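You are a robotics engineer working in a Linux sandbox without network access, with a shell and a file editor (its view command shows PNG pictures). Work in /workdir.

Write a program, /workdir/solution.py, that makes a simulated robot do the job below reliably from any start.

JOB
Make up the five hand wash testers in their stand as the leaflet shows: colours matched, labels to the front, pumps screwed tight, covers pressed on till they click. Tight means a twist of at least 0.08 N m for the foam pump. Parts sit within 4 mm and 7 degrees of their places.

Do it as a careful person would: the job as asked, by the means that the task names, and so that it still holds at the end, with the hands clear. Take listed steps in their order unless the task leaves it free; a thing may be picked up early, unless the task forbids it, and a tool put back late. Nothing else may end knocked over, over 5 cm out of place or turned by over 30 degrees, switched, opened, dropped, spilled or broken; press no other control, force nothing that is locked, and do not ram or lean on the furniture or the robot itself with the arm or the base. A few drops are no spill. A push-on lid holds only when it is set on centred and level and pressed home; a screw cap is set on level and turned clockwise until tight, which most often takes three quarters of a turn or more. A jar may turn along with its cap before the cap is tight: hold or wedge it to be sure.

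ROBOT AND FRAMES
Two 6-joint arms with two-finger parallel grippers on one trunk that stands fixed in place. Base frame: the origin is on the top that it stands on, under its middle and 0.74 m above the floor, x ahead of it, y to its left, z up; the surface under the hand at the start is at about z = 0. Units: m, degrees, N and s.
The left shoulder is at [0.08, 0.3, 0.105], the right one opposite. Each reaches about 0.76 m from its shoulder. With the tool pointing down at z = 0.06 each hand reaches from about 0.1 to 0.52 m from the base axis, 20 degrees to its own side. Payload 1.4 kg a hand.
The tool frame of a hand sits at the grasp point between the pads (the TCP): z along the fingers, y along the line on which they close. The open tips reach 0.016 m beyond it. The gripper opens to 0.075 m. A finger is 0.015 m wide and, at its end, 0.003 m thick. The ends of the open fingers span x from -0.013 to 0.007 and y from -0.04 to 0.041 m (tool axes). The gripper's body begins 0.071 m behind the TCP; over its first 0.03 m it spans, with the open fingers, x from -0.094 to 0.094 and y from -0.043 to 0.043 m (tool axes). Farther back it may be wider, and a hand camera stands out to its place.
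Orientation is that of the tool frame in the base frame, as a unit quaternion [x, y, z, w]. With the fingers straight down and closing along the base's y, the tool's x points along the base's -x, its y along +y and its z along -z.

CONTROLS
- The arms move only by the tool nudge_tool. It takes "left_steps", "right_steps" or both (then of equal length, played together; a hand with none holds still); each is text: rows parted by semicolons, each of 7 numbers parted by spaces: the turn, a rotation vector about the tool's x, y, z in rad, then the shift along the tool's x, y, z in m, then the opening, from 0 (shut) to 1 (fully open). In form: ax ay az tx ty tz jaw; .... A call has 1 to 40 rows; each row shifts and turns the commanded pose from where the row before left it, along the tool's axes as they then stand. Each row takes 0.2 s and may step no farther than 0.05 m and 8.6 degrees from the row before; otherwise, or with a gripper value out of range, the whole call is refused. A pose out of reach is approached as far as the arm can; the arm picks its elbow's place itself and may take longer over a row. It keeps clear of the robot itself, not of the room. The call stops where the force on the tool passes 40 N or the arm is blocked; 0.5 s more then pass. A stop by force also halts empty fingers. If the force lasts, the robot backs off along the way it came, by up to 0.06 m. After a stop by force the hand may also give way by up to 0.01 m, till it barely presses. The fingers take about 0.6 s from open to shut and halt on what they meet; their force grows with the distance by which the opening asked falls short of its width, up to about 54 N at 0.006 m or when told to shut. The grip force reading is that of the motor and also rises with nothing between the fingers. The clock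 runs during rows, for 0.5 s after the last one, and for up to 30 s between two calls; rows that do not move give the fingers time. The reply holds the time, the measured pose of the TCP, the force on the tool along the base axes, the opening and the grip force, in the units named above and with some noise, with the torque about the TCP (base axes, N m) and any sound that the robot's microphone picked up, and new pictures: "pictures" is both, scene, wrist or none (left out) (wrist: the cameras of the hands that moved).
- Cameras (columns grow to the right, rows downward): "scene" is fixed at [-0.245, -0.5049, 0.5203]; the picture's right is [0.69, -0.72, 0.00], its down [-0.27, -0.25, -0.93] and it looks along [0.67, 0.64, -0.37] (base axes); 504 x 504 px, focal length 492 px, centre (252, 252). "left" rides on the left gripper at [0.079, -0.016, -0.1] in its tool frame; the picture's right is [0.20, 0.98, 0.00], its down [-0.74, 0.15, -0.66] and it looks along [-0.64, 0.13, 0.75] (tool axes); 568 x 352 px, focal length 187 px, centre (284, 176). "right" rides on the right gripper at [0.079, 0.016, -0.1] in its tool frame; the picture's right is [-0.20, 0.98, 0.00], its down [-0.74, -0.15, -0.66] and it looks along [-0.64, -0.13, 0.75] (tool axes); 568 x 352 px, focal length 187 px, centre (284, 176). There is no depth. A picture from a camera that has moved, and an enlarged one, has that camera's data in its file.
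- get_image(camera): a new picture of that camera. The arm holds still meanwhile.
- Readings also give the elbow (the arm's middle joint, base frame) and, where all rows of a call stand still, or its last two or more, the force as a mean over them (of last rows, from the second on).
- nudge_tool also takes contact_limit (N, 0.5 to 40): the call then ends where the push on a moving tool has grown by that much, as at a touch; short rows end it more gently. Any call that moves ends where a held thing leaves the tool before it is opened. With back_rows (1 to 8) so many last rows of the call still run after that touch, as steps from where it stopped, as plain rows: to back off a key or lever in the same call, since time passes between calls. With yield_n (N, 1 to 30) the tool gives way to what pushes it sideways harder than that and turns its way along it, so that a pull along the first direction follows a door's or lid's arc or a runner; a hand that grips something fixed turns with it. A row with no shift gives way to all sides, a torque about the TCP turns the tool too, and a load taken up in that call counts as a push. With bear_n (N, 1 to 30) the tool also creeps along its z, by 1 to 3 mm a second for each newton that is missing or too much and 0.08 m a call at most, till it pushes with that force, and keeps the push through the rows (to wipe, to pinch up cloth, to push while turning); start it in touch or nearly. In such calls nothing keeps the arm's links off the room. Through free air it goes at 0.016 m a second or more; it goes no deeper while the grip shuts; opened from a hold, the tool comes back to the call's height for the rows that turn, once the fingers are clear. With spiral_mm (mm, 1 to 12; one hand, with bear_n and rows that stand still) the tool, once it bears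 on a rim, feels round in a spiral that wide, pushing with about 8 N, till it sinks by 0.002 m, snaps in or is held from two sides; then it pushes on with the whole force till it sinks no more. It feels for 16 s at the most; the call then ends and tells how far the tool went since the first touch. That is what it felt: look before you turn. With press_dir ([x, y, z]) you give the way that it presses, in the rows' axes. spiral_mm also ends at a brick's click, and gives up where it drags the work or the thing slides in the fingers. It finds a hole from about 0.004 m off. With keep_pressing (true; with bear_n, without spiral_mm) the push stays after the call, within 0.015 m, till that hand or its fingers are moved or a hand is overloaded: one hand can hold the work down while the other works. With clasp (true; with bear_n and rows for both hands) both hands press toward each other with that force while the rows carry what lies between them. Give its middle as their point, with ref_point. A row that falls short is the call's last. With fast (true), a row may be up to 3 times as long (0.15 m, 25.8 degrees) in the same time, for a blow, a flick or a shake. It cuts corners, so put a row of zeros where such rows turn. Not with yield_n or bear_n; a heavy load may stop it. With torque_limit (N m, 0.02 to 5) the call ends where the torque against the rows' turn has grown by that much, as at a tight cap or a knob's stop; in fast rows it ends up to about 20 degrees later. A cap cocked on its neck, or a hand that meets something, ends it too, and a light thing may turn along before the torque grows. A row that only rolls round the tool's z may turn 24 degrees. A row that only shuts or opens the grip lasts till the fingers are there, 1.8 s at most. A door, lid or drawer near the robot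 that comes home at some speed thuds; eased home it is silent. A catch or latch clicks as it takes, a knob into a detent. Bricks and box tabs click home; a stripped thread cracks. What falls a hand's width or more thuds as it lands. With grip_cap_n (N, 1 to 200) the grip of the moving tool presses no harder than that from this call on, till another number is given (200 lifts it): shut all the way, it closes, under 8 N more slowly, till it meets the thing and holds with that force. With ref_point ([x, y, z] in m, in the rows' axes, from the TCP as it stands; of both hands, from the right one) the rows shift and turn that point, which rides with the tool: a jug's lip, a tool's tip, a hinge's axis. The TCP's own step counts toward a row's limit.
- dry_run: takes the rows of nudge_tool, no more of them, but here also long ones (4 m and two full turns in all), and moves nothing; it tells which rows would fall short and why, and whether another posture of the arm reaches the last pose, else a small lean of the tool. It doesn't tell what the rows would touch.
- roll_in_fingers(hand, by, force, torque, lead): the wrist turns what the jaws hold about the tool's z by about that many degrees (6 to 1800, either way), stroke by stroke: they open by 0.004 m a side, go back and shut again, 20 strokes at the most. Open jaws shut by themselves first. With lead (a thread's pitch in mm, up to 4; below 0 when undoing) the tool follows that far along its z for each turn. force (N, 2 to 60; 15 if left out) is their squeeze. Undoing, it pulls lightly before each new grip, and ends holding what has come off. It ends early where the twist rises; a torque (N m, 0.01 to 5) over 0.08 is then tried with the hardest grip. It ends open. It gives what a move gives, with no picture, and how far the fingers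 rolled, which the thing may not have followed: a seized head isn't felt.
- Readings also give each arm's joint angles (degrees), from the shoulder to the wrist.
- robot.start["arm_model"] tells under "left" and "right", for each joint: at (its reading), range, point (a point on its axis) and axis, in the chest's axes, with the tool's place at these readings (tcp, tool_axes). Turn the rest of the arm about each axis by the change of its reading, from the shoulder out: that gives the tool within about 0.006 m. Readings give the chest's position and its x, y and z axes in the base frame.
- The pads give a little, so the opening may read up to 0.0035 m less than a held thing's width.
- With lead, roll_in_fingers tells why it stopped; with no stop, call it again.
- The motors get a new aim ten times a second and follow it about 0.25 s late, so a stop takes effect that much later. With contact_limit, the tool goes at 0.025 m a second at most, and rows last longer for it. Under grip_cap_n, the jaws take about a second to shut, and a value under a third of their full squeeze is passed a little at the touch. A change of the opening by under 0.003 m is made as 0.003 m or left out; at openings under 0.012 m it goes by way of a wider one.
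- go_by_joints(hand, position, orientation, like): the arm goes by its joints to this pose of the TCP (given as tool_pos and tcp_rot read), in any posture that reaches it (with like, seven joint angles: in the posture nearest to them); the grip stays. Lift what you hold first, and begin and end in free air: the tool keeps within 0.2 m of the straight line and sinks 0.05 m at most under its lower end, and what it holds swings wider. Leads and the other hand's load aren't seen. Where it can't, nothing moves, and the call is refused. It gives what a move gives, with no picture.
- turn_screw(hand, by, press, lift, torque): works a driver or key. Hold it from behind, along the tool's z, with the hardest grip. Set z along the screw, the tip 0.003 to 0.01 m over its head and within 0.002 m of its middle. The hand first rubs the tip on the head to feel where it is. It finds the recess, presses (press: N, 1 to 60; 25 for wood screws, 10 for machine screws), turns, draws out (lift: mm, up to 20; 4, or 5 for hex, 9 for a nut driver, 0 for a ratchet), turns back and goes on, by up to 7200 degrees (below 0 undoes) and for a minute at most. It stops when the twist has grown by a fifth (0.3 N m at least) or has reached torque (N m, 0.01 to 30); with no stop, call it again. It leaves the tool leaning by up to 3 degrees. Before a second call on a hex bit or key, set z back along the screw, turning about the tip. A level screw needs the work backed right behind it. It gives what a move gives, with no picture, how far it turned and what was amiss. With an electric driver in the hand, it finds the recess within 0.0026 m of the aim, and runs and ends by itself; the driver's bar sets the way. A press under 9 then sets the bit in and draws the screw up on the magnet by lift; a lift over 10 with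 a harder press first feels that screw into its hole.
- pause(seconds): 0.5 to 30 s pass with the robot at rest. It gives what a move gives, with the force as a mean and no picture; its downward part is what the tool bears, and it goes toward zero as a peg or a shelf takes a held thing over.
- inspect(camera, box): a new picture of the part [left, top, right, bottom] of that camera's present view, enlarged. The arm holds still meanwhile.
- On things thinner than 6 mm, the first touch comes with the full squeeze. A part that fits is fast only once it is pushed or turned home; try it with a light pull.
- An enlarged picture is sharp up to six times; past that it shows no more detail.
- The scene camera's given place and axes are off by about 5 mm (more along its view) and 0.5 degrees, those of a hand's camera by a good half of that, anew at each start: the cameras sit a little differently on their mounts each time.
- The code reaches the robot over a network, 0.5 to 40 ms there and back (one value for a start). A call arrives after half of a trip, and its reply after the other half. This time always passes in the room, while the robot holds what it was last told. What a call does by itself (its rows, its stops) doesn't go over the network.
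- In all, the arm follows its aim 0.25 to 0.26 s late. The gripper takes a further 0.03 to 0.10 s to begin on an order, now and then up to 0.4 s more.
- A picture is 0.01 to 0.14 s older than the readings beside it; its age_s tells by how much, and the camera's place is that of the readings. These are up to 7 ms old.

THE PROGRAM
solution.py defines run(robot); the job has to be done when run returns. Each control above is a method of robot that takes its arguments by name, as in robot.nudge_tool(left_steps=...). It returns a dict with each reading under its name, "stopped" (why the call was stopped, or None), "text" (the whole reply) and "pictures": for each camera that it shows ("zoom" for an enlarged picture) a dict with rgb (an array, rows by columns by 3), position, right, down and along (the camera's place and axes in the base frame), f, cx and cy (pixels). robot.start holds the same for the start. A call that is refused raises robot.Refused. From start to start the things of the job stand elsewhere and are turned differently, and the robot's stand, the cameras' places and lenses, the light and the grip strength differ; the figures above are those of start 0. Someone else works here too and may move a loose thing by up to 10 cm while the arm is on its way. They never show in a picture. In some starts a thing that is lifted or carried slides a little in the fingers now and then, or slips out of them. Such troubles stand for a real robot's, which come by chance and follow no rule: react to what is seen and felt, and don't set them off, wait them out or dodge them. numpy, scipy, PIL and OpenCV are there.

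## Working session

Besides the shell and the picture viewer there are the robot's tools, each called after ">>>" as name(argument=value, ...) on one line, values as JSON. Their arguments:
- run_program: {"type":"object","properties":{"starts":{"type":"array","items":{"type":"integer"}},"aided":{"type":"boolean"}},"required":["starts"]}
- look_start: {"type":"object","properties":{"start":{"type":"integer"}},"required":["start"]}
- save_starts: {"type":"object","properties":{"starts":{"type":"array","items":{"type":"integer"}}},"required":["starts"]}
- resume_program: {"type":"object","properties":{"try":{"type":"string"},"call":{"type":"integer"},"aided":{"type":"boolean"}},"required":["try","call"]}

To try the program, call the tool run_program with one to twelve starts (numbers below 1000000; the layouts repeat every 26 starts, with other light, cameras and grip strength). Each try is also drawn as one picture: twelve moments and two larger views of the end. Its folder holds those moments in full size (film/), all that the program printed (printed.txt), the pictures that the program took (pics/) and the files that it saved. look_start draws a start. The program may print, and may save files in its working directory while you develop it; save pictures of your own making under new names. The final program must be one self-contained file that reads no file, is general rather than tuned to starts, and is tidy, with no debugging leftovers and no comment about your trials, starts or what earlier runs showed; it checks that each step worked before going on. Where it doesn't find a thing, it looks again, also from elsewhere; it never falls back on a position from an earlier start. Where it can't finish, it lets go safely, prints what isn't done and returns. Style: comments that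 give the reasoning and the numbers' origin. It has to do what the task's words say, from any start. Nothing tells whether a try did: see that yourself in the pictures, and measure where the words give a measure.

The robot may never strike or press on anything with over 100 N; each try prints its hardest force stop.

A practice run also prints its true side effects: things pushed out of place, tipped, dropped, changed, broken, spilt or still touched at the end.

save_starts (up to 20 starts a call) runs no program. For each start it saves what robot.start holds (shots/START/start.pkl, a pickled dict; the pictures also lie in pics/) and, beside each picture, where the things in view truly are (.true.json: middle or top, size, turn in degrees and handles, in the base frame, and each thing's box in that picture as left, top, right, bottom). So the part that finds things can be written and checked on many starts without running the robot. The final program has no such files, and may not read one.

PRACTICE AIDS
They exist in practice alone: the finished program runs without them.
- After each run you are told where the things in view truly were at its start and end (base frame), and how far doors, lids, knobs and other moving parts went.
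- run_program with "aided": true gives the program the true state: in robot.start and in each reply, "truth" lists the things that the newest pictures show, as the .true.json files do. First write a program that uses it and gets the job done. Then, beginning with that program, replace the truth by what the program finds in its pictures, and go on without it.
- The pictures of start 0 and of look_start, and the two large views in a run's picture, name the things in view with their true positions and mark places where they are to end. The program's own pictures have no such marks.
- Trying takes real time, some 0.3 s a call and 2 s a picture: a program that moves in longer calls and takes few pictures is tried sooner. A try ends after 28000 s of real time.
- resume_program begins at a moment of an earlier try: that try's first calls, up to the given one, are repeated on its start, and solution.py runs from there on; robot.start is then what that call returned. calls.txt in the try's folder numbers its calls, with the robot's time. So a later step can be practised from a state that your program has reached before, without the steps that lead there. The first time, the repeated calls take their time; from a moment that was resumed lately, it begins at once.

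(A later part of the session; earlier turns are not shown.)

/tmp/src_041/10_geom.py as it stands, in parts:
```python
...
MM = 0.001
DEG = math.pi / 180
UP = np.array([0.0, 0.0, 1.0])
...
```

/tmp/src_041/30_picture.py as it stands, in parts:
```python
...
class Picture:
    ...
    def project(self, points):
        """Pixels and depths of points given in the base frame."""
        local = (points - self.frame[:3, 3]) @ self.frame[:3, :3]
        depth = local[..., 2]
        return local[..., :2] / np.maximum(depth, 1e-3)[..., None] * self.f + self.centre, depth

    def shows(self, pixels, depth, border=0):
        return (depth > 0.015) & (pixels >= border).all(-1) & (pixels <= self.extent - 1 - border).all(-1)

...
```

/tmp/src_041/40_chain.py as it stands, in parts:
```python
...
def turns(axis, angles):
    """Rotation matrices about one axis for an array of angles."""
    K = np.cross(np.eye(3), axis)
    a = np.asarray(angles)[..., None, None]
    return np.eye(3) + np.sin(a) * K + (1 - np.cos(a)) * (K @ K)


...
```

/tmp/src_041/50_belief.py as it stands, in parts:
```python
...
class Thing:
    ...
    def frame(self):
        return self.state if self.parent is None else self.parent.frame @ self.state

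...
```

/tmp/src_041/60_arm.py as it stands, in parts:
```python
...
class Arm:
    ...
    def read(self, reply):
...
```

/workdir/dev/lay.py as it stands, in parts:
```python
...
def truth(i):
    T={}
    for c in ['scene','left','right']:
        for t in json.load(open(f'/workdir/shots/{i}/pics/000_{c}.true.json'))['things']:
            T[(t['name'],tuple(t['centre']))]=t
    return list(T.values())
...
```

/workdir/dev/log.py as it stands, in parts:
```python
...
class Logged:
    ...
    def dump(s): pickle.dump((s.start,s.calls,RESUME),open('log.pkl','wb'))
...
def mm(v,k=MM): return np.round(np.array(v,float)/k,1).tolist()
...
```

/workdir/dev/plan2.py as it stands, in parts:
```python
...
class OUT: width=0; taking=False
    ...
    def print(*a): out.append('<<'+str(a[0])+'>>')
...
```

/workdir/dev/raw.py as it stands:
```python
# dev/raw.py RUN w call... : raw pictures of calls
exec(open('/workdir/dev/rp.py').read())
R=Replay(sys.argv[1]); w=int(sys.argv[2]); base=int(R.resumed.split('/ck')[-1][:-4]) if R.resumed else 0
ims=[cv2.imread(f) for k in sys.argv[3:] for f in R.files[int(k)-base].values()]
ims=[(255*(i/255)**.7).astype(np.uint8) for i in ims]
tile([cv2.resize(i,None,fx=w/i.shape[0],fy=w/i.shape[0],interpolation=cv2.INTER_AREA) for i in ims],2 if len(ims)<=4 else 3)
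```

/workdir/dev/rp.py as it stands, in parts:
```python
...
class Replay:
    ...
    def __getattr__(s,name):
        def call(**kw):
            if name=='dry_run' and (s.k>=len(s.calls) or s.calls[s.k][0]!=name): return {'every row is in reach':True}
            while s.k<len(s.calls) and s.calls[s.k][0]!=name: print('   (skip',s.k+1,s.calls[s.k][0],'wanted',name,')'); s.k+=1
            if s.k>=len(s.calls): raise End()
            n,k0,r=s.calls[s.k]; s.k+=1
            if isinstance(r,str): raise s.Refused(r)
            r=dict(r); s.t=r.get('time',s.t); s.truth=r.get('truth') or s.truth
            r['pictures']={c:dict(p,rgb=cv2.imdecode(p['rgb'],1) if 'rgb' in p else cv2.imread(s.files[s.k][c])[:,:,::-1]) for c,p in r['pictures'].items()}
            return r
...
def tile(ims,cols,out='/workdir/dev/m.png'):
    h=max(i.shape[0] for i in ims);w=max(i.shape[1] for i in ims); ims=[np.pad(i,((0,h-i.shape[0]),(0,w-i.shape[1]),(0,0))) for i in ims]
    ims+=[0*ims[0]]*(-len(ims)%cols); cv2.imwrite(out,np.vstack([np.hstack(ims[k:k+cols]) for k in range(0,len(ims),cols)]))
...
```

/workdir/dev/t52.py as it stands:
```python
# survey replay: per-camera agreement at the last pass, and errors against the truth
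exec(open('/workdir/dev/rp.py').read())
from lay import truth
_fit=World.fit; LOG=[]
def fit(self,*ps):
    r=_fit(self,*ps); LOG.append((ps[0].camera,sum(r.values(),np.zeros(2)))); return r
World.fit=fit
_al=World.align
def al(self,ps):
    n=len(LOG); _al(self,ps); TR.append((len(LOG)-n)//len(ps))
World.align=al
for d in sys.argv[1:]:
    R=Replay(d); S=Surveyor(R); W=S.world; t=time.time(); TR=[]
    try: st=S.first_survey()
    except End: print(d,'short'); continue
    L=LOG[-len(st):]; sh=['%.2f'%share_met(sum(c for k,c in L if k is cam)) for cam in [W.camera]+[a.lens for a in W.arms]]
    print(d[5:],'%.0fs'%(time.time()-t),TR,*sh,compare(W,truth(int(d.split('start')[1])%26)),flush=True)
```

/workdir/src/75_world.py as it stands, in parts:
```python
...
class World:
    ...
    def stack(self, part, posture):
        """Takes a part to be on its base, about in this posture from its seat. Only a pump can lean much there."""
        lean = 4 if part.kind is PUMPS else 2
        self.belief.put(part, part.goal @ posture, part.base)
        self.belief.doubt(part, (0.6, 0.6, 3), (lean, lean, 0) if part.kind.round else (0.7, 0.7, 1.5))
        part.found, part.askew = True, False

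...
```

```bash
cd /workdir; python3 dev/raw.py runs/041_start1016 400 221 282 258 347 353 360; cat /tmp/old_surveys.txt
```

```text
Traceback (most recent call last):
  File "/workdir/dev/t52.py", line 14, in <module>
    try: st=S.first_survey()
            ~~~~~~~~~~~~~~^^
  File "/workdir/src/85_survey.py", line 130, in first_survey
    pictures += [self.view_from(arm, q) for each, q in self.lookouts[:8] if each is arm]
                 ~~~~~~~~~~~~~~^^^^^^^^
  File "/workdir/src/85_survey.py", line 45, in view_from
    self.travel(arm, [q])
    ~~~~~~~~~~~^^^^^^^^^^
  File "/workdir/src/85_survey.py", line 40, in travel
    arm.go(way, then=path)
    ~~~~~~^^^^^^^^^^^^^^^^
  File "/workdir/src/60_arm.py", line 216, in go
    self.rehearse([*way, *then])
    ~~~~~~~~~~~~~^^^^^^^^^^^^^^^
  File "/workdir/src/60_arm.py", line 160, in rehearse
    if "every row is in reach" not in self.robot.dry_run(**self.as_text([self.aim, *rows]))["text"]:
                                      ~~~~~~~~~~~~~~~~~~~~~~~~~~~~~~~~~~~~~~~~~~~~~~~~~~~~~^^^^^^^^
KeyError: 'text'
```

View /workdir/dev/m.png

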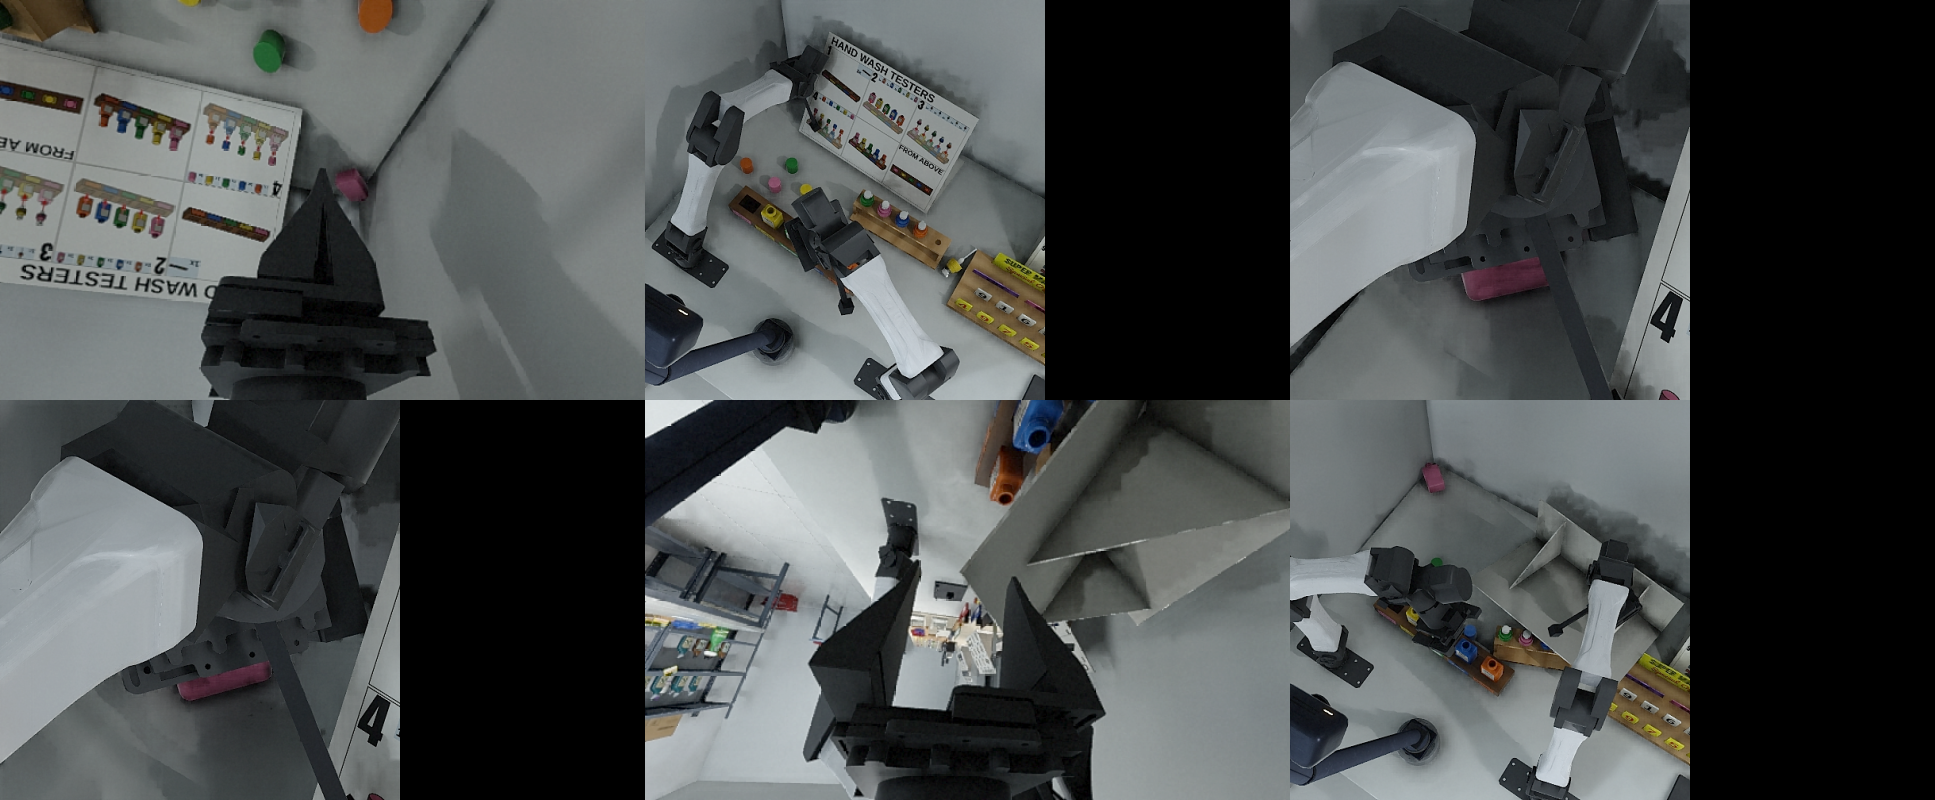

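```bash
cd /workdir; sed -i "s/return {'every row is in reach':True}/return {'text':'every row is in reach'}/" dev/rp.py; nohup python3 dev/t52.py $(ls -d runs/032_* runs/036_* runs/039_* runs/040* runs/028*) > /tmp/old_surveys.txt 2>&1 &
cd /workdir; cat dev/lay.py | head -20; python3 - <<'E'
import sys; sys.path.insert(0,'dev')
from lay import truth
T=truth(2); print({t['name'] for t in T})
for n in range(26):
    T=truth(n); L=[t for t in T if 'leaf' in t['name'] or 'guide' in t['name'] or 'sheet' in t['name']]; R=[t for t in T if t['name']=='pump holder']
    print(n,[{k:t[k] for k in t if k in('centre','size','yaw','tilt')} for t in L],[(t['centre'],t['yaw']) for t in R])
E
sed -n 1,31p src/30_picture.py; sed -n 82,189p src/30_picture.py
```

```text
import json,glob,numpy as np
def truth(i):
    T={}
    for c in ['scene','left','right']:
        for t in json.load(open(f'/workdir/shots/{i}/pics/000_{c}.true.json'))['things']:
            T[(t['name'],tuple(t['centre']))]=t
    return list(T.values())
if __name__=='__main__':
  for i in range(28):
    T=truth(i)
    print('--',i)
    for n in sorted(set(t['name'] for t in T)):
        print('  ',n,' '.join(f"({t['centre'][0]:.3f},{t['centre'][1]:.3f},{t['centre'][2]:.3f},{t['yaw']:.0f}{',T%d'%t['tilt'] if t['tilt'] else ''})" for t in T if t['name']==n), set(tuple(t['size']) for t in T if t['name']==n))
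{'tester stand', 'foam pump', 'pump cover', 'tester bottle'}
0 [] []
1 [] []
2 [] []
3 [] []
4 [] []
5 [] []
6 [] []
7 [] []
8 [] []
9 [] []
10 [] []
11 [] []
12 [] []
13 [] []
14 [] []
15 [] []
16 [] []
17 [] []
18 [] []
19 [] []
20 [] []
21 [] []
22 [] []
23 [] []
24 [] []
25 [] []
# ---------------------------------------------------------------- pictures

# Hue (degrees) and saturation of each paint and of the wood, with the grey top made neutral.
PAINT = {"pink": (-30, 0, 0.27, 0.85), "yellow": (41, 55, 0.62, 1.2), "green": (105, 152, 0.38, 1.2),
         "blue": (207, 234, 0.52, 1.2), "orange": (3, 23.3, 0.5, 1.2), "wood": (22, 41, 0.30, 0.86)}


def hue_and_saturation(rgb):
    hsv = cv2.cvtColor(np.ascontiguousarray(rgb, np.float32), cv2.COLOR_RGB2HSV)
    # Gloss makes orange paler and a little redder. The slant in the hue keeps it apart from the wood.
    hue = (hsv[..., 0] + 60) % 360 - 60 + 7 * (0.9 - hsv[..., 1])
    # Grain makes near-black pixels look colourful, so their saturation is faded out.
    return hue, hsv[..., 1] * np.clip((hsv[..., 2] - 6) / 10, 0, 1)


def paint_share(hue, saturation, look):
    """0 to 1: how well each pixel matches a paint."""
    low, high, pale, deep = PAINT[look]
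    by_hue = np.minimum(hue - low, high - hue) / 4 + 0.5
    by_saturation = np.minimum(saturation - pale, deep - saturation) / 0.1 + 0.5
    return np.clip(by_hue, 0, 1) * np.clip(by_saturation, 0, 1)


def grey_balance(rgb):
    """The colour cast, from the nearly grey pixels: top and walls fill most of a whole picture."""
    pixels = rgb[::3, ::3].reshape(-1, 3).astype(np.float32)
    top = pixels.max(1)
    grey = pixels[(top > 45) & (top < 245) & (top - pixels.min(1) < 0.3 * top)]
    return np.median(grey / grey.mean(1, keepdims=True), 0)


    def find_edges(self, pixels, normals, look, reach):
        """How far along each outward normal the true edge lies (px), and how clear it is (0 to 1)."""
        band = 4
        steps = np.arange(-reach - band, reach + band + 1)
        lines = pixels[:, None] + steps[:, None] * normals[:, None]
        side = (normals[:, ::-1] * (1, -1))[:, None]
        profile = sum(self.sample(lines + k * side) for k in (-1, 0, 1)) / 3
        if look in PAINT:
            level = paint_share(*hue_and_saturation(profile), look)
        else:
            level = np.log(profile.mean(2) + 6) * (-1.6 if look == "dark" else 2.5)
        sums = np.cumsum(np.pad(level, ((0, 0), (1, 0))), 1)
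        at = np.arange(band, len(steps) - band)
        contrast = ((sums[:, at] - sums[:, at - band]) - (sums[:, at + band + 1] - sums[:, at + 1])) / band
        if look == "white":
            contrast = np.abs(contrast)
        # Of several edges the nearer one is likelier.
        nearness = 1 - 0.5 * (steps[at] / (reach + 1)) ** 2
        best = at[np.argmax(np.tanh(contrast) * nearness, 1)]
        rows = np.arange(len(pixels))
        clear = np.clip(contrast[rows, best - band], 0, 1)
        # A paint's share flips off-centre in a blurred edge; the steepest colour change does not.
        slope = np.zeros(level.shape)
        slope[:, 1:-1] = np.linalg.norm(profile[:, 2:] - profile[:, :-2], axis=2)
        near = best[:, None] + np.arange(-2, 3)
        peak = near[rows, np.argmax(slope[rows[:, None], near], 1)]
        a, b, c = (slope[rows, peak + k] for k in (-1, 0, 1))
        fraction = np.clip((a - c) / np.minimum(2 * (a - 2 * b + c), -1e-6), -0.5, 0.5)
        inside = self.shows(lines[rows, peak], np.ones(len(rows)), border=band)
        return steps[peak] + fraction, clear * inside


def along_loop(picture, loop, spacing):
    """Evenly spread points on a closed line in space, with their normals out of it in the picture."""
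    eye, axis = picture.frame[:3, 3], picture.frame[:3, 2]
    # Only what lies 20 mm or more before the camera counts.
    a, b = loop, np.roll(loop, -1, 0)
    da, db = (a - eye) @ axis, (b - eye) @ axis
    front = np.maximum(da, db) > 0.02
    cut = a + (b - a) * ((0.02 - da) / np.where(da == db, 1, db - da))[:, None]
    a, b = np.where(da[:, None] < 0.02, cut, a), np.where(db[:, None] < 0.02, cut, b)
    (pa, da), (pb, db) = picture.project(a), picture.project(b)
    length = np.linalg.norm(pb - pa, axis=1) * front
    ends = np.cumsum(length)
    marks = np.arange(spacing / 2, ends[-1], max(spacing, ends[-1] / 4000))
    k = np.searchsorted(ends, marks)
    share = 1 - (ends[k] - marks) / length[k]
    share = share * da[k] / (share * da[k] + (1 - share) * db[k])
    points = a[k] + share[:, None] * (b[k] - a[k])
    normals = ((pb - pa)[k] / length[k, None])[:, ::-1] * (1, -1)
    # Which way round the loop runs is judged in space, as part of it may lie behind the camera.
    if np.cross(loop - eye, np.roll(loop, -1, 0) - eye).sum(0) @ (loop.mean(0) - eye) < 0:
        normals = -normals
    return points, normals


def outline_loop(eye, corners):
    """The corners of a convex piece that make its outline as seen from eye, in order."""
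    rays = corners - eye
    rays /= np.linalg.norm(rays, axis=1, keepdims=True)
    axis = unit(rays.mean(0))
    u = unit(np.cross(axis, (0.6, 0.64, 0.48)))
    flat = np.c_[rays @ u, rays @ np.cross(axis, u)] / np.maximum(rays @ axis, 0.02)[:, None]
    return corners[cv2.convexHull(flat.astype(np.float32) * 1000, returnPoints=False).ravel()]


def outline(picture, thing, others, spacing=5):
    """Visible edge points of a thing: a list of (look, points, normals), one for each piece."""
    eye, T = picture.frame[:3, 3], thing.frame
    loops = [(s.look, s, outline_loop(eye, place(T, s.corners))) for s in thing.shape.solids if s.look]
    if (eye - T[:3, 3]) @ T[:3, 2] > thing.shape.high[2]:
        loops += [("dark", None, place(T, rim)) for rim in thing.shape.rims]
    found = []
    for look, solid, loop in loops:
        points, normals = along_loop(picture, loop, spacing)
        keep = picture.shows(*picture.project(points), border=3)
        points, normals = points[keep], normals[keep]
        if not len(points):
            continue
        look = thing.colour if look == "own" else look
        keep = np.ones(len(points), bool)
        if solid is not None:
            own_eye, own_points = place(inverse(T), eye), place(inverse(T), points)
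            for other in thing.shape.solids:
                if other is not solid:
                    before, in_line = other.hides(own_eye, own_points, 0.3 * MM)
                    keep &= ~(in_line if other.look == solid.look else before)
        keep &= ~hidden(eye, points, [o for o in others if o is not thing], look)
        if keep.any():
            found.append((look, points[keep], normals[keep]))
    return found


def hidden(eye, points, things, paint=None):
    """Which points lie behind one of the things, or nearly. A paint's edge is also lost before that paint."""
    result, blur = np.zeros(len(points), bool), 1.5 * MM
    rays = points - eye
    rays /= np.linalg.norm(rays, axis=1, keepdims=True)
    for thing in things:
        to_middle = place(thing.frame, thing.shape.middle) - eye
        near = to_middle @ to_middle - np.maximum(rays @ to_middle, 0) ** 2 < (thing.shape.radius + blur) ** 2
        if near.any():
            back = inverse(thing.frame)
            own_eye, own_points = place(back, eye), place(back, points[near])
            for solid in thing.shape.solids:
                before, in_line = solid.hides(own_eye, own_points, blur)
                result[near] |= in_line if solid.look == "own" and thing.colour == paint else before
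    return result
```

```bash
cd /workdir; pkill -f t52.py; mkdir -p stills; cat >> dev/t52.py <<'E'
    class Sink: 
        def __getattr__(s,n): raise AttributeError(n)
    G={id(v):k for k,v in globals().items() if isinstance(v,(type,Shape,Kind,Thing))}
    class P(pickle.Pickler):
        def persistent_id(_,o): return 'robot' if o is R else G.get(id(o))
    for p in st+list(W.whole.values()):
        p.rgb=p.rgb.astype(np.float16)
        for k,v in vars(p).items():
            if isinstance(v,dict): v.clear()
        p.__dict__.pop('hue',None); p.__dict__.pop('saturation',None)
    for a in W.arms: a.reply={k:v for k,v in a.reply.items() if k!='pictures'}
    for p in st: p.replies=None
    with open('/workdir/stills/'+d.split('start')[1]+'.pkl','wb') as f: P(f).dump((S,st))
E
sed -n 32,72p src/30_picture.py; df -h /workdir | tail -1
L=($(ls -d runs/041_* runs/032_* runs/036_* runs/039_* runs/040* runs/028*)); A=(); B=(); for i in "${!L[@]}"; do if ((i%2)); then A+=(${L[$i]}); else B+=(${L[$i]}); fi; done
nohup python3 dev/t52.py ${A[@]} > /tmp/sa.txt 2>&1 &
cd /workdir; nohup python3 dev/t52.py ${B[@]} > /tmp/sb.txt 2>&1 &
sleep 100; cat /tmp/sa.txt /tmp/sb.txt; ls -la stills
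```

```text
class Picture:
    """A picture with its lens. `frame` is where its `camera` is now believed to have been, and `screens`
    are the robot's own parts and the surroundings, which may be in the way."""

    def __init__(self, data, balance):
        self.camera, self.f = None, data["f"]
        self.centre = np.array([data["cx"], data["cy"]]) - 0.5
        self.rgb = cv2.GaussianBlur(data["rgb"].astype(np.float32) / balance, (0, 0), 0.7)
        self.extent = np.array(self.rgb.shape[1::-1])
        axes = rot(rotvec(np.array([data["right"], data["down"], data["along"]], float).T))
        self.frame = pose(data["position"], axes)
        self.unsure, self.shares, self.screens = 0.0, {}, []

    def follow_camera(self, n):
        """Takes the camera's newest place, unless it has moved on; tells how the filter moves the picture."""
        if self.unsure:
            return np.zeros((6, n))
        self.frame = self.camera.frame
        return self.camera.motion(n)

    def still(self):
        """A copy that no longer follows or corrects its camera, and is trusted to a millimetre."""
        picture = copy.copy(self)
        picture.unsure = 1 * MM
        picture.screens = [Thing(screen.shape, screen.frame) for screen in self.screens]
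        return picture

    def share(self, look):
        if not self.shares:
            hue, saturation = hue_and_saturation(self.rgb)
            self.shares.update({name: paint_share(hue, saturation, name) for name in PAINT})
        return self.shares[look]

    def project(self, points):
        """Pixels and depths of points given in the base frame."""
        local = (points - self.frame[:3, 3]) @ self.frame[:3, :3]
        depth = local[..., 2]
        return local[..., :2] / np.maximum(depth, 1e-3)[..., None] * self.f + self.centre, depth

    def shows(self, pixels, depth, border=0):
        return (depth > 0.015) & (pixels >= border).all(-1) & (pixels <= self.extent - 1 - border).all(-1)
/dev/vda        252G   28G   55G  34% /
028_start30 34s [1, 1, 1] 0.77 0.77 0.77 gauge -0,0,-0.2 median 1.1 bad [] missing []
028_start39 27s [1, 1, 1] 0.79 0.82 0.82 gauge 0,-1,0.1 median 0.9 bad [] missing []
028_start27 27s [1, 1, 1] 0.74 0.78 0.76 gauge -0,-1,0.2 median 0.8 bad [] missing []
028_start35 40s [1, 1, 1] 0.80 0.78 0.77 gauge -1,1,-0.3 median 1.2 bad [] missing []
028_start40 26s [1, 1, 1] 0.75 0.78 0.75 gauge 1,-1,0.1 median 0.7 bad ['blue bottle:5mm', 'blue bottle:yaw51'] missing []
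total 512280
drwxr-xr-x  2 agent agent     4096 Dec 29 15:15 .
drwxr-xr-x 10 agent agent     4096 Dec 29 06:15 ..
-rw-r--r--  1 agent agent 19758758 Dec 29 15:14 27.pkl
-rw-r--r--  1 agent agent 19742860 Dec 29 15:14 30.pkl
-rw-r--r--  1 agent agent 19741178 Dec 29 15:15 35.pkl
-rw-r--r--  1 agent agent 19755588 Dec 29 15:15 39.pkl
-rw-r--r--  1 agent agent 19741106 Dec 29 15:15 40.pkl
-rw-r--r--  1 agent agent 23647822 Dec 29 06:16 s11.pkl
-rw-r--r--  1 agent agent 23663093 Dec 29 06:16 s13.pkl
-rw-r--r--  1 agent agent 23648619 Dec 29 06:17 s14.pkl
-rw-r--r--  1 agent agent 23666642 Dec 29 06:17 s19.pkl
-rw-r--r--  1 agent agent 23657839 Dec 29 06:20 s2.pkl
-rw-r--r--  1 agent agent 23664884 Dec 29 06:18 s20.pkl
-rw-r--r--  1 agent agent 23652866 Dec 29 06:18 s24.pkl
-rw-r--r--  1 agent agent 23670907 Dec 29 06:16 s27.pkl
-rw-r--r--  1 agent agent 23655003 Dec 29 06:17 s30.pkl
-rw-r--r--  1 agent agent 23653373 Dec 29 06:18 s35.pkl
-rw-r--r--  1 agent agent 23667736 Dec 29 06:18 s39.pkl
-rw-r--r--  1 agent agent 23655971 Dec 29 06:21 s4.pkl
-rw-r--r--  1 agent agent 23652448 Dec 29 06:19 s40.pkl
-rw-r--r--  1 agent agent 23631568 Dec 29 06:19 s41.pkl
-rw-r--r--  1 agent agent 23622903 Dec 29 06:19 s5.pkl
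-rw-r--r--  1 agent agent 23652379 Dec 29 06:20 s6.pkl
-rw-r--r--  1 agent agent 23666245 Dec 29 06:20 s8.pkl
-rw-r--r--  1 agent agent 23648613 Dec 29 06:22 s9.pkl
```

```bash
cd /workdir; rm stills/s*.pkl; cat > dev/st.py <<'E'
exec(open('/workdir/dev/rp.py').read())
exec(open('/workdir/dev/log.py').read())
def load(n):
    S,st=load_checkpoint2(f'/workdir/stills/{n}.pkl')
    for p in st: p.rgb=p.rgb.astype(np.float32)
    return S,st
def load_checkpoint2(path):
    class U(pickle.Unpickler):
        def persistent_load(_,k): return None if k=='robot' else globals()[k]
    return U(open(path,'rb')).load()
def img(p): return (255*(np.clip(p.rgb,0,255)/255)**.7).astype(np.uint8)[:,:,::-1].copy()
def poly(im,p,X,col=(0,0,255)):
    X=np.array(X,float); Y=np.vstack([np.linspace(a,b,40) for a,b in zip(X,np.roll(X,-1,0))]); px,d=p.project(Y)
    for u in px[p.shows(px,d)]: cv2.circle(im,tuple(np.round(u).astype(int)),1,col,-1)
E
python3 - <<'E'
exec(open('/workdir/dev/st.py').read())
S,st=load(27)
tile([cv2.resize(img(p),None,fx=300/p.rgb.shape[0],fy=300/p.rgb.shape[0],interpolation=cv2.INTER_AREA) for p in st],4)
print(mm(S.world.rack.frame[:3,3]))
E
```

```text
[499.9, -105.6, -0.1]
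```

View /workdir/dev/m.png

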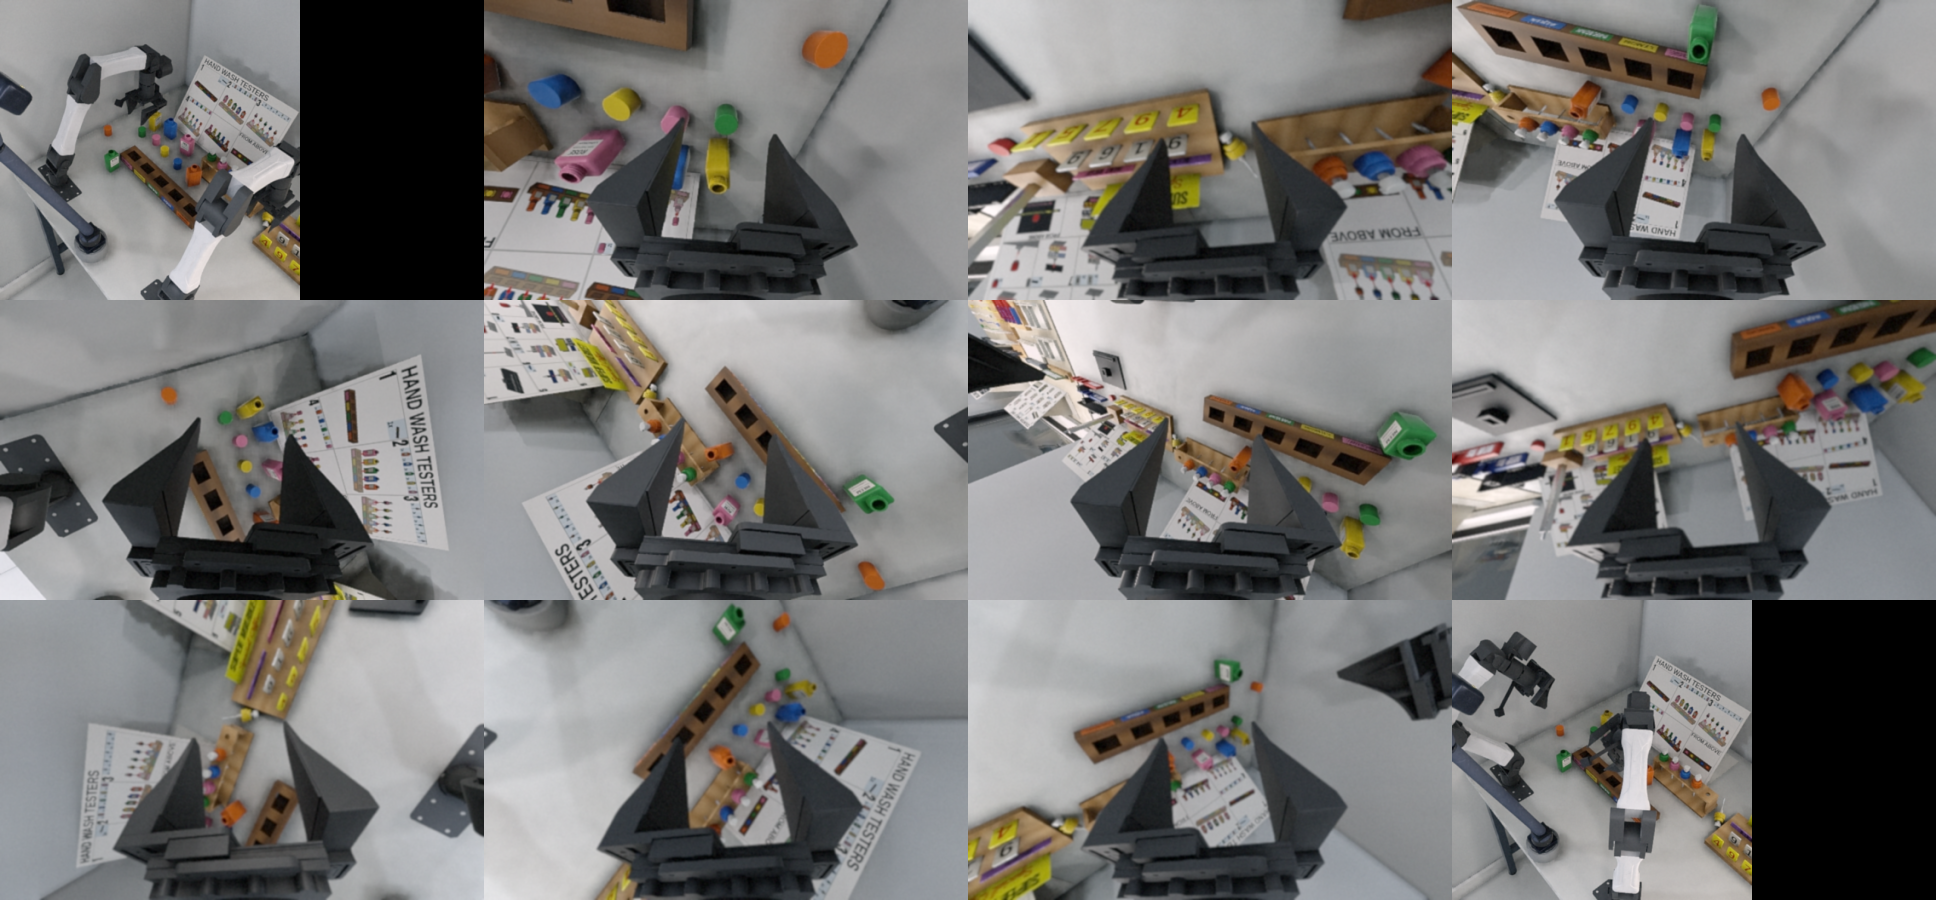

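```bash
cd /workdir; cat > dev/t53.py <<'E'
exec(open('/workdir/dev/st.py').read())
from scipy.optimize import differential_evolution
def board(v):  # x,y,yaw,lean,h,w,z  arrays (7,N)
    x,y,yaw,lean,h,w,z=v
    R=turns(UP,yaw*DEG)@turns((0,1,0),lean*DEG)
    s=np.linspace(-.95,.95,14); o=np.ones(14)
    u=np.r_[s,s,o,-o]; t=np.r_[-o,o,s,s]; du=np.r_[0*o,0*o,o,-o]; dt=np.r_[-o,o,0*o,0*o]
    def pts(k):
        L=np.stack([0*u*w[:,None],u*w[:,None]/2+k*du,(t+1)*h[:,None]/2+k*dt],-1)*MM
        return L@R.transpose(0,2,1)+np.c_[x,y,z][:,None]*MM
    return pts
def score(v,st,m=4):
    pts=board(v); A,B=pts(-m),pts(m); s=0
    for p in st:
        (a,d),(b,_)=p.project(A),p.project(B)
        f=lambda q: cv2.remap(p.lum,q[...,0].astype(np.float32),q[...,1].astype(np.float32),1)
        s=s+(np.clip(f(a)-f(b),-.05,.15)*p.shows(a,d,3)*p.shows(b,d,3)).mean(1)
    return s
ims=[]
for n in sys.argv[1:]:
    S,st=load(n)
    for p in st: p.lum=np.log(p.rgb[...,0]+6)
    r=differential_evolution(lambda v:-score(v,st),[(480,680),(-50,200),(-25,25),(10,35),(230,330),(400,440),(-3,12)],vectorized=True,updating='deferred',popsize=40,maxiter=120,seed=0,tol=1e-4,polish=False)
    print(n,np.round(r.x,1),round(-r.fun,3),mm(S.world.rack.frame[:3,3]),flush=True)
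    P=board(r.x[:,None])(0)[0]
    for k in (11,4,10,8):
        im=img(st[k]); px,d=st[k].project(P)
        for u in px[st[k].shows(px,d)]: cv2.circle(im,tuple(np.round(u).astype(int)),2,(0,0,255),-1)
        ims.append(cv2.resize(im,None,fx=300/im.shape[0],fy=300/im.shape[0]))
tile(ims[:8],4)
E
python3 dev/t53.py 27 30 35 39 40 41
```

```text
27 [566.   56.7   0.6  29.7 302.5 422.3   3.4] 0.963 [499.9, -105.6, -0.1]
30 [532.9  71.3   0.7  29.1 299.4 423.    2.3] 1.037 [454.3, -68.3, -0.3]
35 [522.9  79.2  -0.2  10.6 262.  429.6  10.3] 0.646 [358.1, -111.9, -0.1]
39 [575.9  67.8   0.5  30.5 302.  419.3   6.1] 1.069 [451.8, -126.5, -0.1]
40 [480.   73.8  -3.7  27.5 293.5 424.7   3.5] 1.021 [357.6, -110.6, 0.2]
41 [482.  169.3  -1.   30.5 294.3 424.4  12. ] 0.899 [404.7, -14.9, -0.4]
```

View /workdir/dev/m.png

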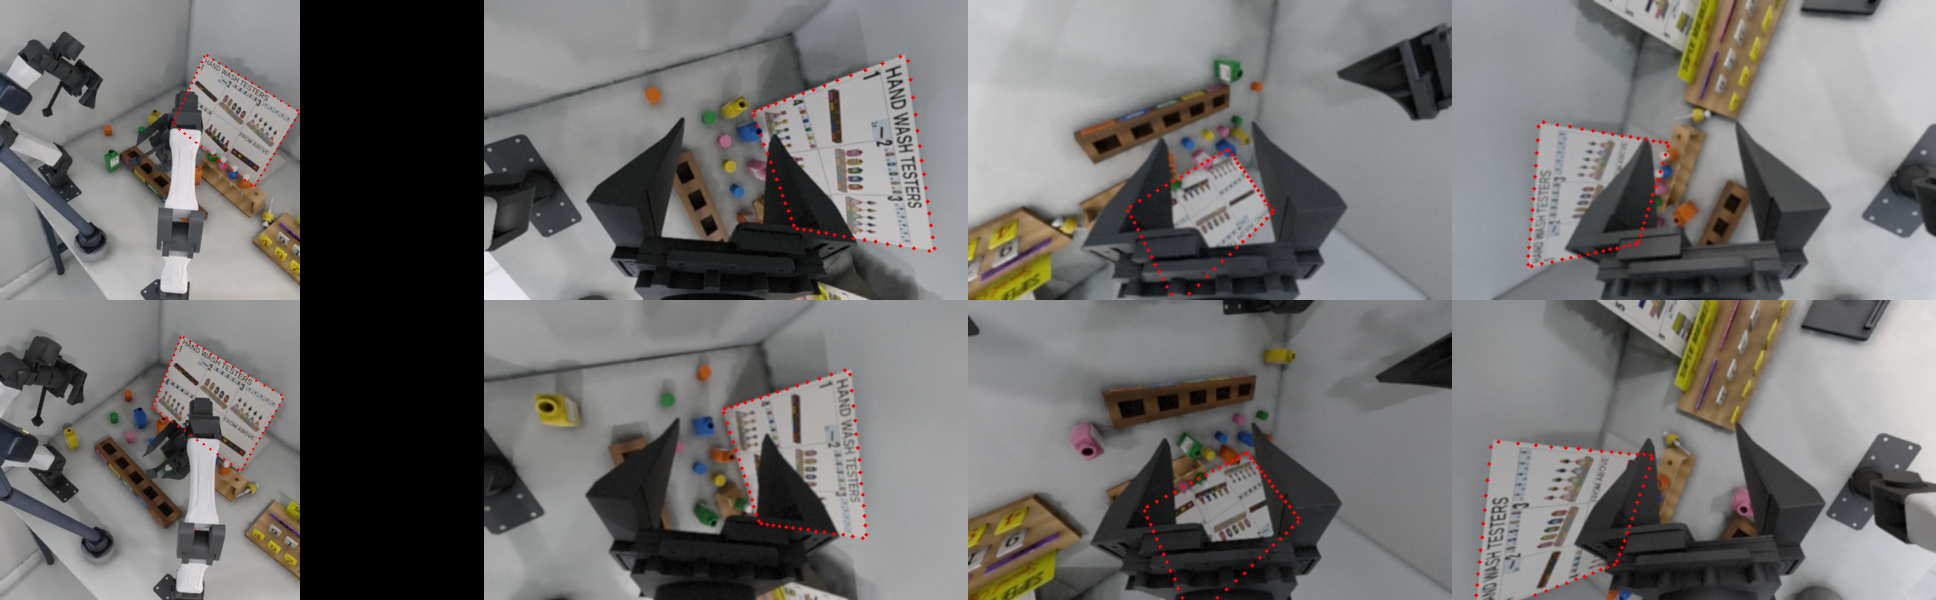

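```bash
cd /workdir; cat /tmp/sa.txt /tmp/sb.txt | cut -c1-150; sed -n 1,196p src/20_shapes.py | grep -n "^def \|^class \|^[A-Z_]* *[=,]" | cut -c1-170; grep -n "^def block" -A14 src/20_shapes.py; grep -n "^def " src/10_geom.py
```

```text
028_start30 34s [1, 1, 1] 0.77 0.77 0.77 gauge -0,0,-0.2 median 1.1 bad [] missing []
028_start39 27s [1, 1, 1] 0.79 0.82 0.82 gauge 0,-1,0.1 median 0.9 bad [] missing []
028_start41 39s [1, 1, 1] 0.78 0.80 0.76 gauge 1,-2,0.3 median 1.2 bad [] missing []
032_start52 24s [1, 1, 1] 0.78 0.77 0.80 gauge -1,-1,0.1 median 0.9 bad [] missing []
032_start58 38s [1, 1, 1] 0.73 0.81 0.82 gauge 1,1,-0.0 median 0.9 bad [] missing []
028_start27 27s [1, 1, 1] 0.74 0.78 0.76 gauge -0,-1,0.2 median 0.8 bad [] missing []
028_start35 40s [1, 1, 1] 0.80 0.78 0.77 gauge -1,1,-0.3 median 1.2 bad [] missing []
028_start40 26s [1, 1, 1] 0.75 0.78 0.75 gauge 1,-1,0.1 median 0.7 bad ['blue bottle:5mm', 'blue bottle:yaw51'] missing []
032_start44 41s [2, 1, 1] 0.72 0.81 0.76 gauge 1,0,-0.0 median 1.0 bad ['green cover:87mm', 'orange cover:152mm'] missing []
032_start57 34s [1, 1, 1] 0.80 0.79 0.75 gauge 2,-3,0.3 median 1.0 bad [] missing []
4:def ring(z, half_x, half_y=None, corner=None, n=8):
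15:class Solid:
46:def turned(look, *rings, at=(0, 0, 0)):
51:def block(look, x, y, z):
55:class Shape:
73:COLOURS = ("pink", "yellow", "green", "blue", "orange")
74:POCKET_PITCH, STAND_TOP = 76 * MM, 34 * MM
75:POCKET_X = dict(zip(COLOURS, np.arange(-2, 3) * POCKET_PITCH))
76:STAND = Shape([block("wood", (-195, 195), (-34.8, 34.8), (0, 34))],
79:RACK = Shape([block("wood", (-125, 125), (-40, 40), (0, 6)), block("wood", (-125, 125), (-22, 22), (6, 72))])
80:RACK_PITCH = 50 * MM
81:BOTTLE = Shape([turned("own", (0, 20.7, 13.6, 2.6), (2, 22.8, 15.7, 3.6), (70.5, 22.8, 15.7, 3.6),
85:PUMP = Shape([turned("white", (0, 2), (42, 2)), turned("white", (40, 2), (46, 6), (57.5, 6)),
89:COVER = Shape([turned("own", (0, 15.5), (33.5, 15.5), (34.2, 14.8))])
90:COVER_TOP = UP * COVER.high[2]
93:FINGER = np.array([(14.5, -6.1, 1.75), (-14, -27.5, 7.1), (-37, -43.3, 16.9), (-57, -90, 23), (-74, -90, 25)])
94:FINGER_FRONT = 7.0
95:HAND = Shape([block(None, (-95, 7), (-48, 48), (-110, -70)), turned(None, (-175, 30), (-94, 30), at=(-44, 0, 0))])
96:LENS = Shape([block(None, (-16, 16), (-16, 16), (-30, 2))])
97:FULL_OPENING, SPARE_OPENING = 75 * MM, 15 * MM
100:def finger_shape(side):
106:def shut_hand():
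122:def hand_balls(openings):
129:SHUT_HAND = shut_hand()
130:DOWN = np.diag([-1.0, 1.0, -1.0])
131:PAD = np.array([0.0, 0.0, 8 * MM])    # the spot between the pads that goes onto a thing's axis
133:TILTS = [*range(-170, 181, 10), -65, -55, -45, 45, 55, 65]
134:TIP_CORNERS = np.array([(-5.0, 0.0, 16.0), (7.0, 0.0, 16.0)]) * MM    # of the shut fingers' end
137:def tool_pose(p, heading, tilt):
142:def yaws(frame, step_deg, span_deg=360):
147:class Kind:
182:BOTTLES = Kind("bottle", BOTTLE,
188:PUMPS = Kind("pump", PUMP, holds=[(69.5, 0, 33.4, 0), (96.5, 0, 19, 5), (15, 0, 4, 3), (28, 0, 4, 3)],
191:THREAD = 6 * MM    # how far a pump sinks from where its thread takes, in about two turns
193:COCKED = yaws(pose(UP * 57 * MM, rot((0, 9.5 * DEG, 0))) @ pose(-UP * 46 * MM), 60)
194:COVERS = Kind("cover", COVER, holds=[(20, 0, 31, 0)],
51:def block(look, x, y, z):
52-    return Solid(look, np.array([(a, b, c) for a in x for b in y for c in z]) * MM)
53-
54-
55-class Shape:
56-    """Convex pieces, and the rims of holes, which look darker inside."""
57-
58-    def __init__(self, solids, rims=()):
59-        self.solids, self.rims = solids, rims
60-        self.corners = np.vstack([s.coarse for s in solids])
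61-        self.low, self.high = self.corners.min(0), self.corners.max(0)
62-        self.outposts = np.pad(self.corners, ((0, 0), (0, 1)))    # the corners as balls without size
63-        self.middle = (self.low + self.high) / 2
64-        self.painted = [s for s in solids if s.look in ("own", "wood")]
65-        self.radius = np.linalg.norm(self.corners - self.middle, axis=1).max()
25:def rot(vector):
29:def rotvec(R):
38:def from_quaternion(xyzw):
43:def to_quaternion(R):
48:def pose(p=(0, 0, 0), R=None):
56:def standing(x, y, z=0.0, yaw=0.0):
60:def inverse(T):
64:def place(T, points):
68:def carried(frames, balls):
74:def shifted(T, by):
81:def backed(T, by):
86:def twisted(T, twist):
91:def gap(A, B):
96:def moved(T, step):
101:def own_axes(T):
109:def yaw_of(T):
113:def lean_of(T):
117:def wrap(angle):
121:def unit(v):
125:def size(v):
```

```bash
cd /workdir; sed -n 1,72p src/20_shapes.py; sed -n 90,196p src/20_shapes.py
```

```text
# ---------------------------------------------------------------- shapes
# Sizes in mm, measured in enlarged pictures. Each thing's frame is at the middle of its foot.

def ring(z, half_x, half_y=None, corner=None, n=8):
    """Points round a rounded rectangle, or a circle if only a radius is given."""
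    half_y = half_x if half_y is None else half_y
    corner = half_x if corner is None else corner
    a = (np.arange(4 * n) + 0.5) * math.pi / (2 * n)
    c, s = np.cos(a), np.sin(a)
    x = np.sign(c) * (half_x - corner) + corner * c
    y = np.sign(s) * (half_y - corner) + corner * s
    return np.c_[x, y, np.full(4 * n, z)] * MM


class Solid:
    """A convex piece. Its corners give its outline, its faces tell what it hides.

    `look` names what its edge is told by: "own" paint, "wood", "white", "dark", or None for no edge.
    """

    def __init__(self, look, corners, coarse=None, rounding=0.0):
        self.look, self.corners, self.rounding = look, corners, rounding
        self.coarse = corners if coarse is None else coarse
        faces = ConvexHull(self.coarse).equations
        self.faces = faces[np.unique(np.round(faces, 4), axis=0, return_index=True)[1]]
        self.centre, self.half = (corners.max(0) + corners.min(0)) / 2, np.ptp(corners, axis=0) / 2

    def hides(self, eye, points, margin):
        """Which lines of sight meet the piece, grown by margin: before their points, and at all."""
        normals = self.faces[:, :3]
        at_eye = normals @ eye + self.faces[:, 3] - margin
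        rate = (points - eye) @ normals.T
        cross = -at_eye / np.where(np.abs(rate) < 1e-12, 1e-12, rate)
        enter = np.where(rate < 0, cross, 0).max(1)
        leave = np.where(rate >= 0, cross, np.inf).min(1)
        return (enter < leave) & (enter < 1), enter < leave

    def distance(self, points):
        """Signed distance from the upright, round-cornered box that encloses the piece."""
        x, y, z = (np.abs(points - self.centre) - self.half).T
        x, y = x + self.rounding, y + self.rounding
        side = np.hypot(np.maximum(x, 0), np.maximum(y, 0)) + np.minimum(np.maximum(x, y), 0) - self.rounding
        return np.hypot(np.maximum(side, 0), np.maximum(z, 0)) + np.minimum(np.maximum(side, z), 0)


def turned(look, *rings, at=(0, 0, 0)):
    fine, coarse = (np.vstack([ring(*r, n=n) for r in rings]) + np.multiply(at, MM) for n in (8, 3))
    return Solid(look, fine, coarse, max(r[-1] for r in rings if r[1] == max(w[1] for w in rings)) * MM)


def block(look, x, y, z):
    return Solid(look, np.array([(a, b, c) for a in x for b in y for c in z]) * MM)


class Shape:
    """Convex pieces, and the rims of holes, which look darker inside."""

    def __init__(self, solids, rims=()):
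        self.solids, self.rims = solids, rims
        self.corners = np.vstack([s.coarse for s in solids])
        self.low, self.high = self.corners.min(0), self.corners.max(0)
        self.outposts = np.pad(self.corners, ((0, 0), (0, 1)))    # the corners as balls without size
        self.middle = (self.low + self.high) / 2
        self.painted = [s for s in solids if s.look in ("own", "wood")]
        self.radius = np.linalg.norm(self.corners - self.middle, axis=1).max()

    def distance(self, points):
        return np.min([solid.distance(points) for solid in self.solids], 0)


# The leaflet's order of the pockets, from the left for someone who faces the tags. The tags are on
# the stand's -y face, and a bottle's label is on its own -y face.
COVER_TOP = UP * COVER.high[2]

# The hand, in the tool frame. A finger's pad lies in y = 0: rows of z, its back edge's x, its thickness.
FINGER = np.array([(14.5, -6.1, 1.75), (-14, -27.5, 7.1), (-37, -43.3, 16.9), (-57, -90, 23), (-74, -90, 25)])
FINGER_FRONT = 7.0
HAND = Shape([block(None, (-95, 7), (-48, 48), (-110, -70)), turned(None, (-175, 30), (-94, 30), at=(-44, 0, 0))])
LENS = Shape([block(None, (-16, 16), (-16, 16), (-30, 2))])
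FULL_OPENING, SPARE_OPENING = 75 * MM, 15 * MM


def finger_shape(side):
    cuts = [[(x, side * y, z) for x, y in ((FINGER_FRONT, 0), (FINGER_FRONT, thick), (back, 0), (back, 1.75))]
            for z, back, thick in FINGER]
    return Shape([Solid(look, np.array(a + b) * MM) for look, a, b in zip(("dark", "dark", None, None), cuts, cuts[1:])])


def shut_hand():
    """Balls that fill the shut hand: x, y, z, radius, and the side to which each goes as the hand opens.

    The last one is the camera's, counted from its lens.
    """
    balls = []
    for z, count in ((13.5, 2), (7, 3), (0, 3), (-8, 3), (-17, 4), (-28, 4), (-42, 4), (-60, 5)):
        back, thick = (np.interp(-z, -FINGER[:, 0], column) for column in FINGER[:, 1:].T)
        radius = max(thick / 2, 2.0)
        balls += [(x, side * thick / 2, z, radius, side) for side in (1, -1)
                  for x in np.linspace(back + radius, FINGER_FRONT - radius, count)]
    balls += [(x, y, -86, 17, 0) for x in (-82, -56, -30, -6) for y in (-32, 0, 32)]
    balls += [(-44, 0, -120, 34, 0), (-44, 0, -160, 38, 0), (20, 0, -120, 14, 0), (55, 0, -118, 18, 0), (9, 0, -12, 23, 0)]
    return np.array(balls) * (MM, MM, MM, MM, 1)


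def hand_balls(openings):
    """The hand's balls (x, y, z, radius) for each of the openings."""
    balls = np.tile(SHUT_HAND[:, :4], (len(openings), 1, 1))
    balls[..., 1] += np.outer(openings, SHUT_HAND[:, 4]) / 2
    return balls


SHUT_HAND = shut_hand()
DOWN = np.diag([-1.0, 1.0, -1.0])
PAD = np.array([0.0, 0.0, 8 * MM])    # the spot between the pads that goes onto a thing's axis
# The hand's tilts on a part, in degrees. They are finer where a part that was taken lying can just be stood up.
TILTS = [*range(-170, 181, 10), -65, -55, -45, 45, 55, 65]
TIP_CORNERS = np.array([(-5.0, 0.0, 16.0), (7.0, 0.0, 16.0)]) * MM    # of the shut fingers' end


def tool_pose(p, heading, tilt):
    """A pose whose fingers point down, tilted about the closing line toward the heading."""
    return pose(p, rot(UP * heading) @ rot((0, -tilt, 0)) @ DOWN)


def yaws(frame, step_deg, span_deg=360):
    """A frame turned about the upright through the base origin, in even steps."""
    return np.array([standing(0, 0, 0, a * DEG) @ frame for a in range(0, span_deg, step_deg)])


class Kind:
    """What bottles, pumps and covers each have in common (mm, degrees, N).

    holds: where the pads may close on it, the usual place first: height, heading, width, and a cost for a
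    poor hold. A round thing has one heading and may be spun to any. rests: the ways in which it stands
    or lies, the proper one first: the usual hold's height then, and the turn. seat: its final height over its
    base's foot. gates: the heights over the seat at which it is checked on the way in, each with the sideways
    error allowed there, which is small just above a tight fit, and with the height over which it must have
    been caught on a rim.
    """

    def __init__(self, name, shape, holds, squeeze, rests, seat, gates):
        self.name, self.shape, self.squeeze = name, shape, squeeze
        self.grip, self.seat, self.gates = UP * holds[0][0] * MM, seat * MM, np.multiply(gates, MM)
        self.rests = [pose(UP * height * MM, rot(np.multiply(turn, DEG))) @ pose(-self.grip) for height, *turn in rests]
        self.round = not any(hold[1] for hold in holds)
        self.spins = yaws(np.eye(4), 15 if self.round else 360)
        # A short thing can also come to stand on its head, and be taken by its two ends where it has rolled against something.
        short = shape.high[2] < FULL_OPENING - SPARE_OPENING
        holds = [(tool_pose(UP * height * MM, heading * DEG, tilt * DEG), width, cost)
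                 for height, heading, width, cost in holds for tilt in TILTS if short or abs(tilt) <= 140]
        holds += [(tool_pose(shape.middle, 0, tilt * DEG) @ standing(0, 0, 0, 90 * DEG), shape.high[2] / MM, 3)
                  for tilt in (-90, 90) if short]
        grasps, width, cost = map(np.array, zip(*holds))
        grasps = backed(grasps, PAD[2])
        # On a thin place the fingers must not meet a thicker one.
        balls = carried(grasps, hand_balls((width + 4) * MM)[:, :-1])
        free = np.array([(shape.distance(each[:, :3]) > each[:, 3]).all() for each in balls])
        self.grasps, self.widths, self.costs = grasps[free], width[free] * MM, cost[free]


# The usual holds leave the fingertips clear of the stand, the rack's top and the pump's collar. A bottle in a
# tight corner is taken by its neck, which allows any heading, or near its foot if it has fallen over. A pump
# that lies too near something for a finger to pass its collar is taken by its head or its tube. It lies on the
# collar's upper edge and on its head, with the tube 16 degrees up.
BOTTLES = Kind("bottle", BOTTLE,
               holds=[(height, heading, 45.6 if heading % 180 else 31.7, cost)
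                      for height, cost in ((52, 0), (22, 3)) for heading in range(0, 360, 90)]
               + [(84.5, heading, 22, 3.5) for heading in range(0, 360, 30)],
               squeeze=20, rests=[(52, 0, 0, 0), (16, 90, 0, 0), (23, 0, 90, 0)],
               seat=8, gates=[(33, 1, 60), (14, 4, 22), (0, 4, 9)])
PUMPS = Kind("pump", PUMP, holds=[(69.5, 0, 33.4, 0), (96.5, 0, 19, 5), (15, 0, 4, 3), (28, 0, 4, 3)],
             squeeze=15, rests=[(83.5, 0, 0, 0), (16.8, 0, 106, 0)],
             seat=16.5, gates=[(77, 2.5, 100), (17, 1, 22), (10, 5, 15)])
THREAD = 6 * MM    # how far a pump sinks from where its thread takes, in about two turns
# A pump whose collar has caught on the neck's rim stands 11 mm high and leans by 9.5 degrees, about its chamber.
COCKED = yaws(pose(UP * 57 * MM, rot((0, 9.5 * DEG, 0))) @ pose(-UP * 46 * MM), 60)
COVERS = Kind("cover", COVER, holds=[(20, 0, 31, 0)],
              squeeze=8, rests=[(20, 0, 0, 0), (15.5, 0, 90, 0)],
              seat=74.4, gates=[(33, 1.3, 60), (13, 1, 19), (1, 4, 6)])
```

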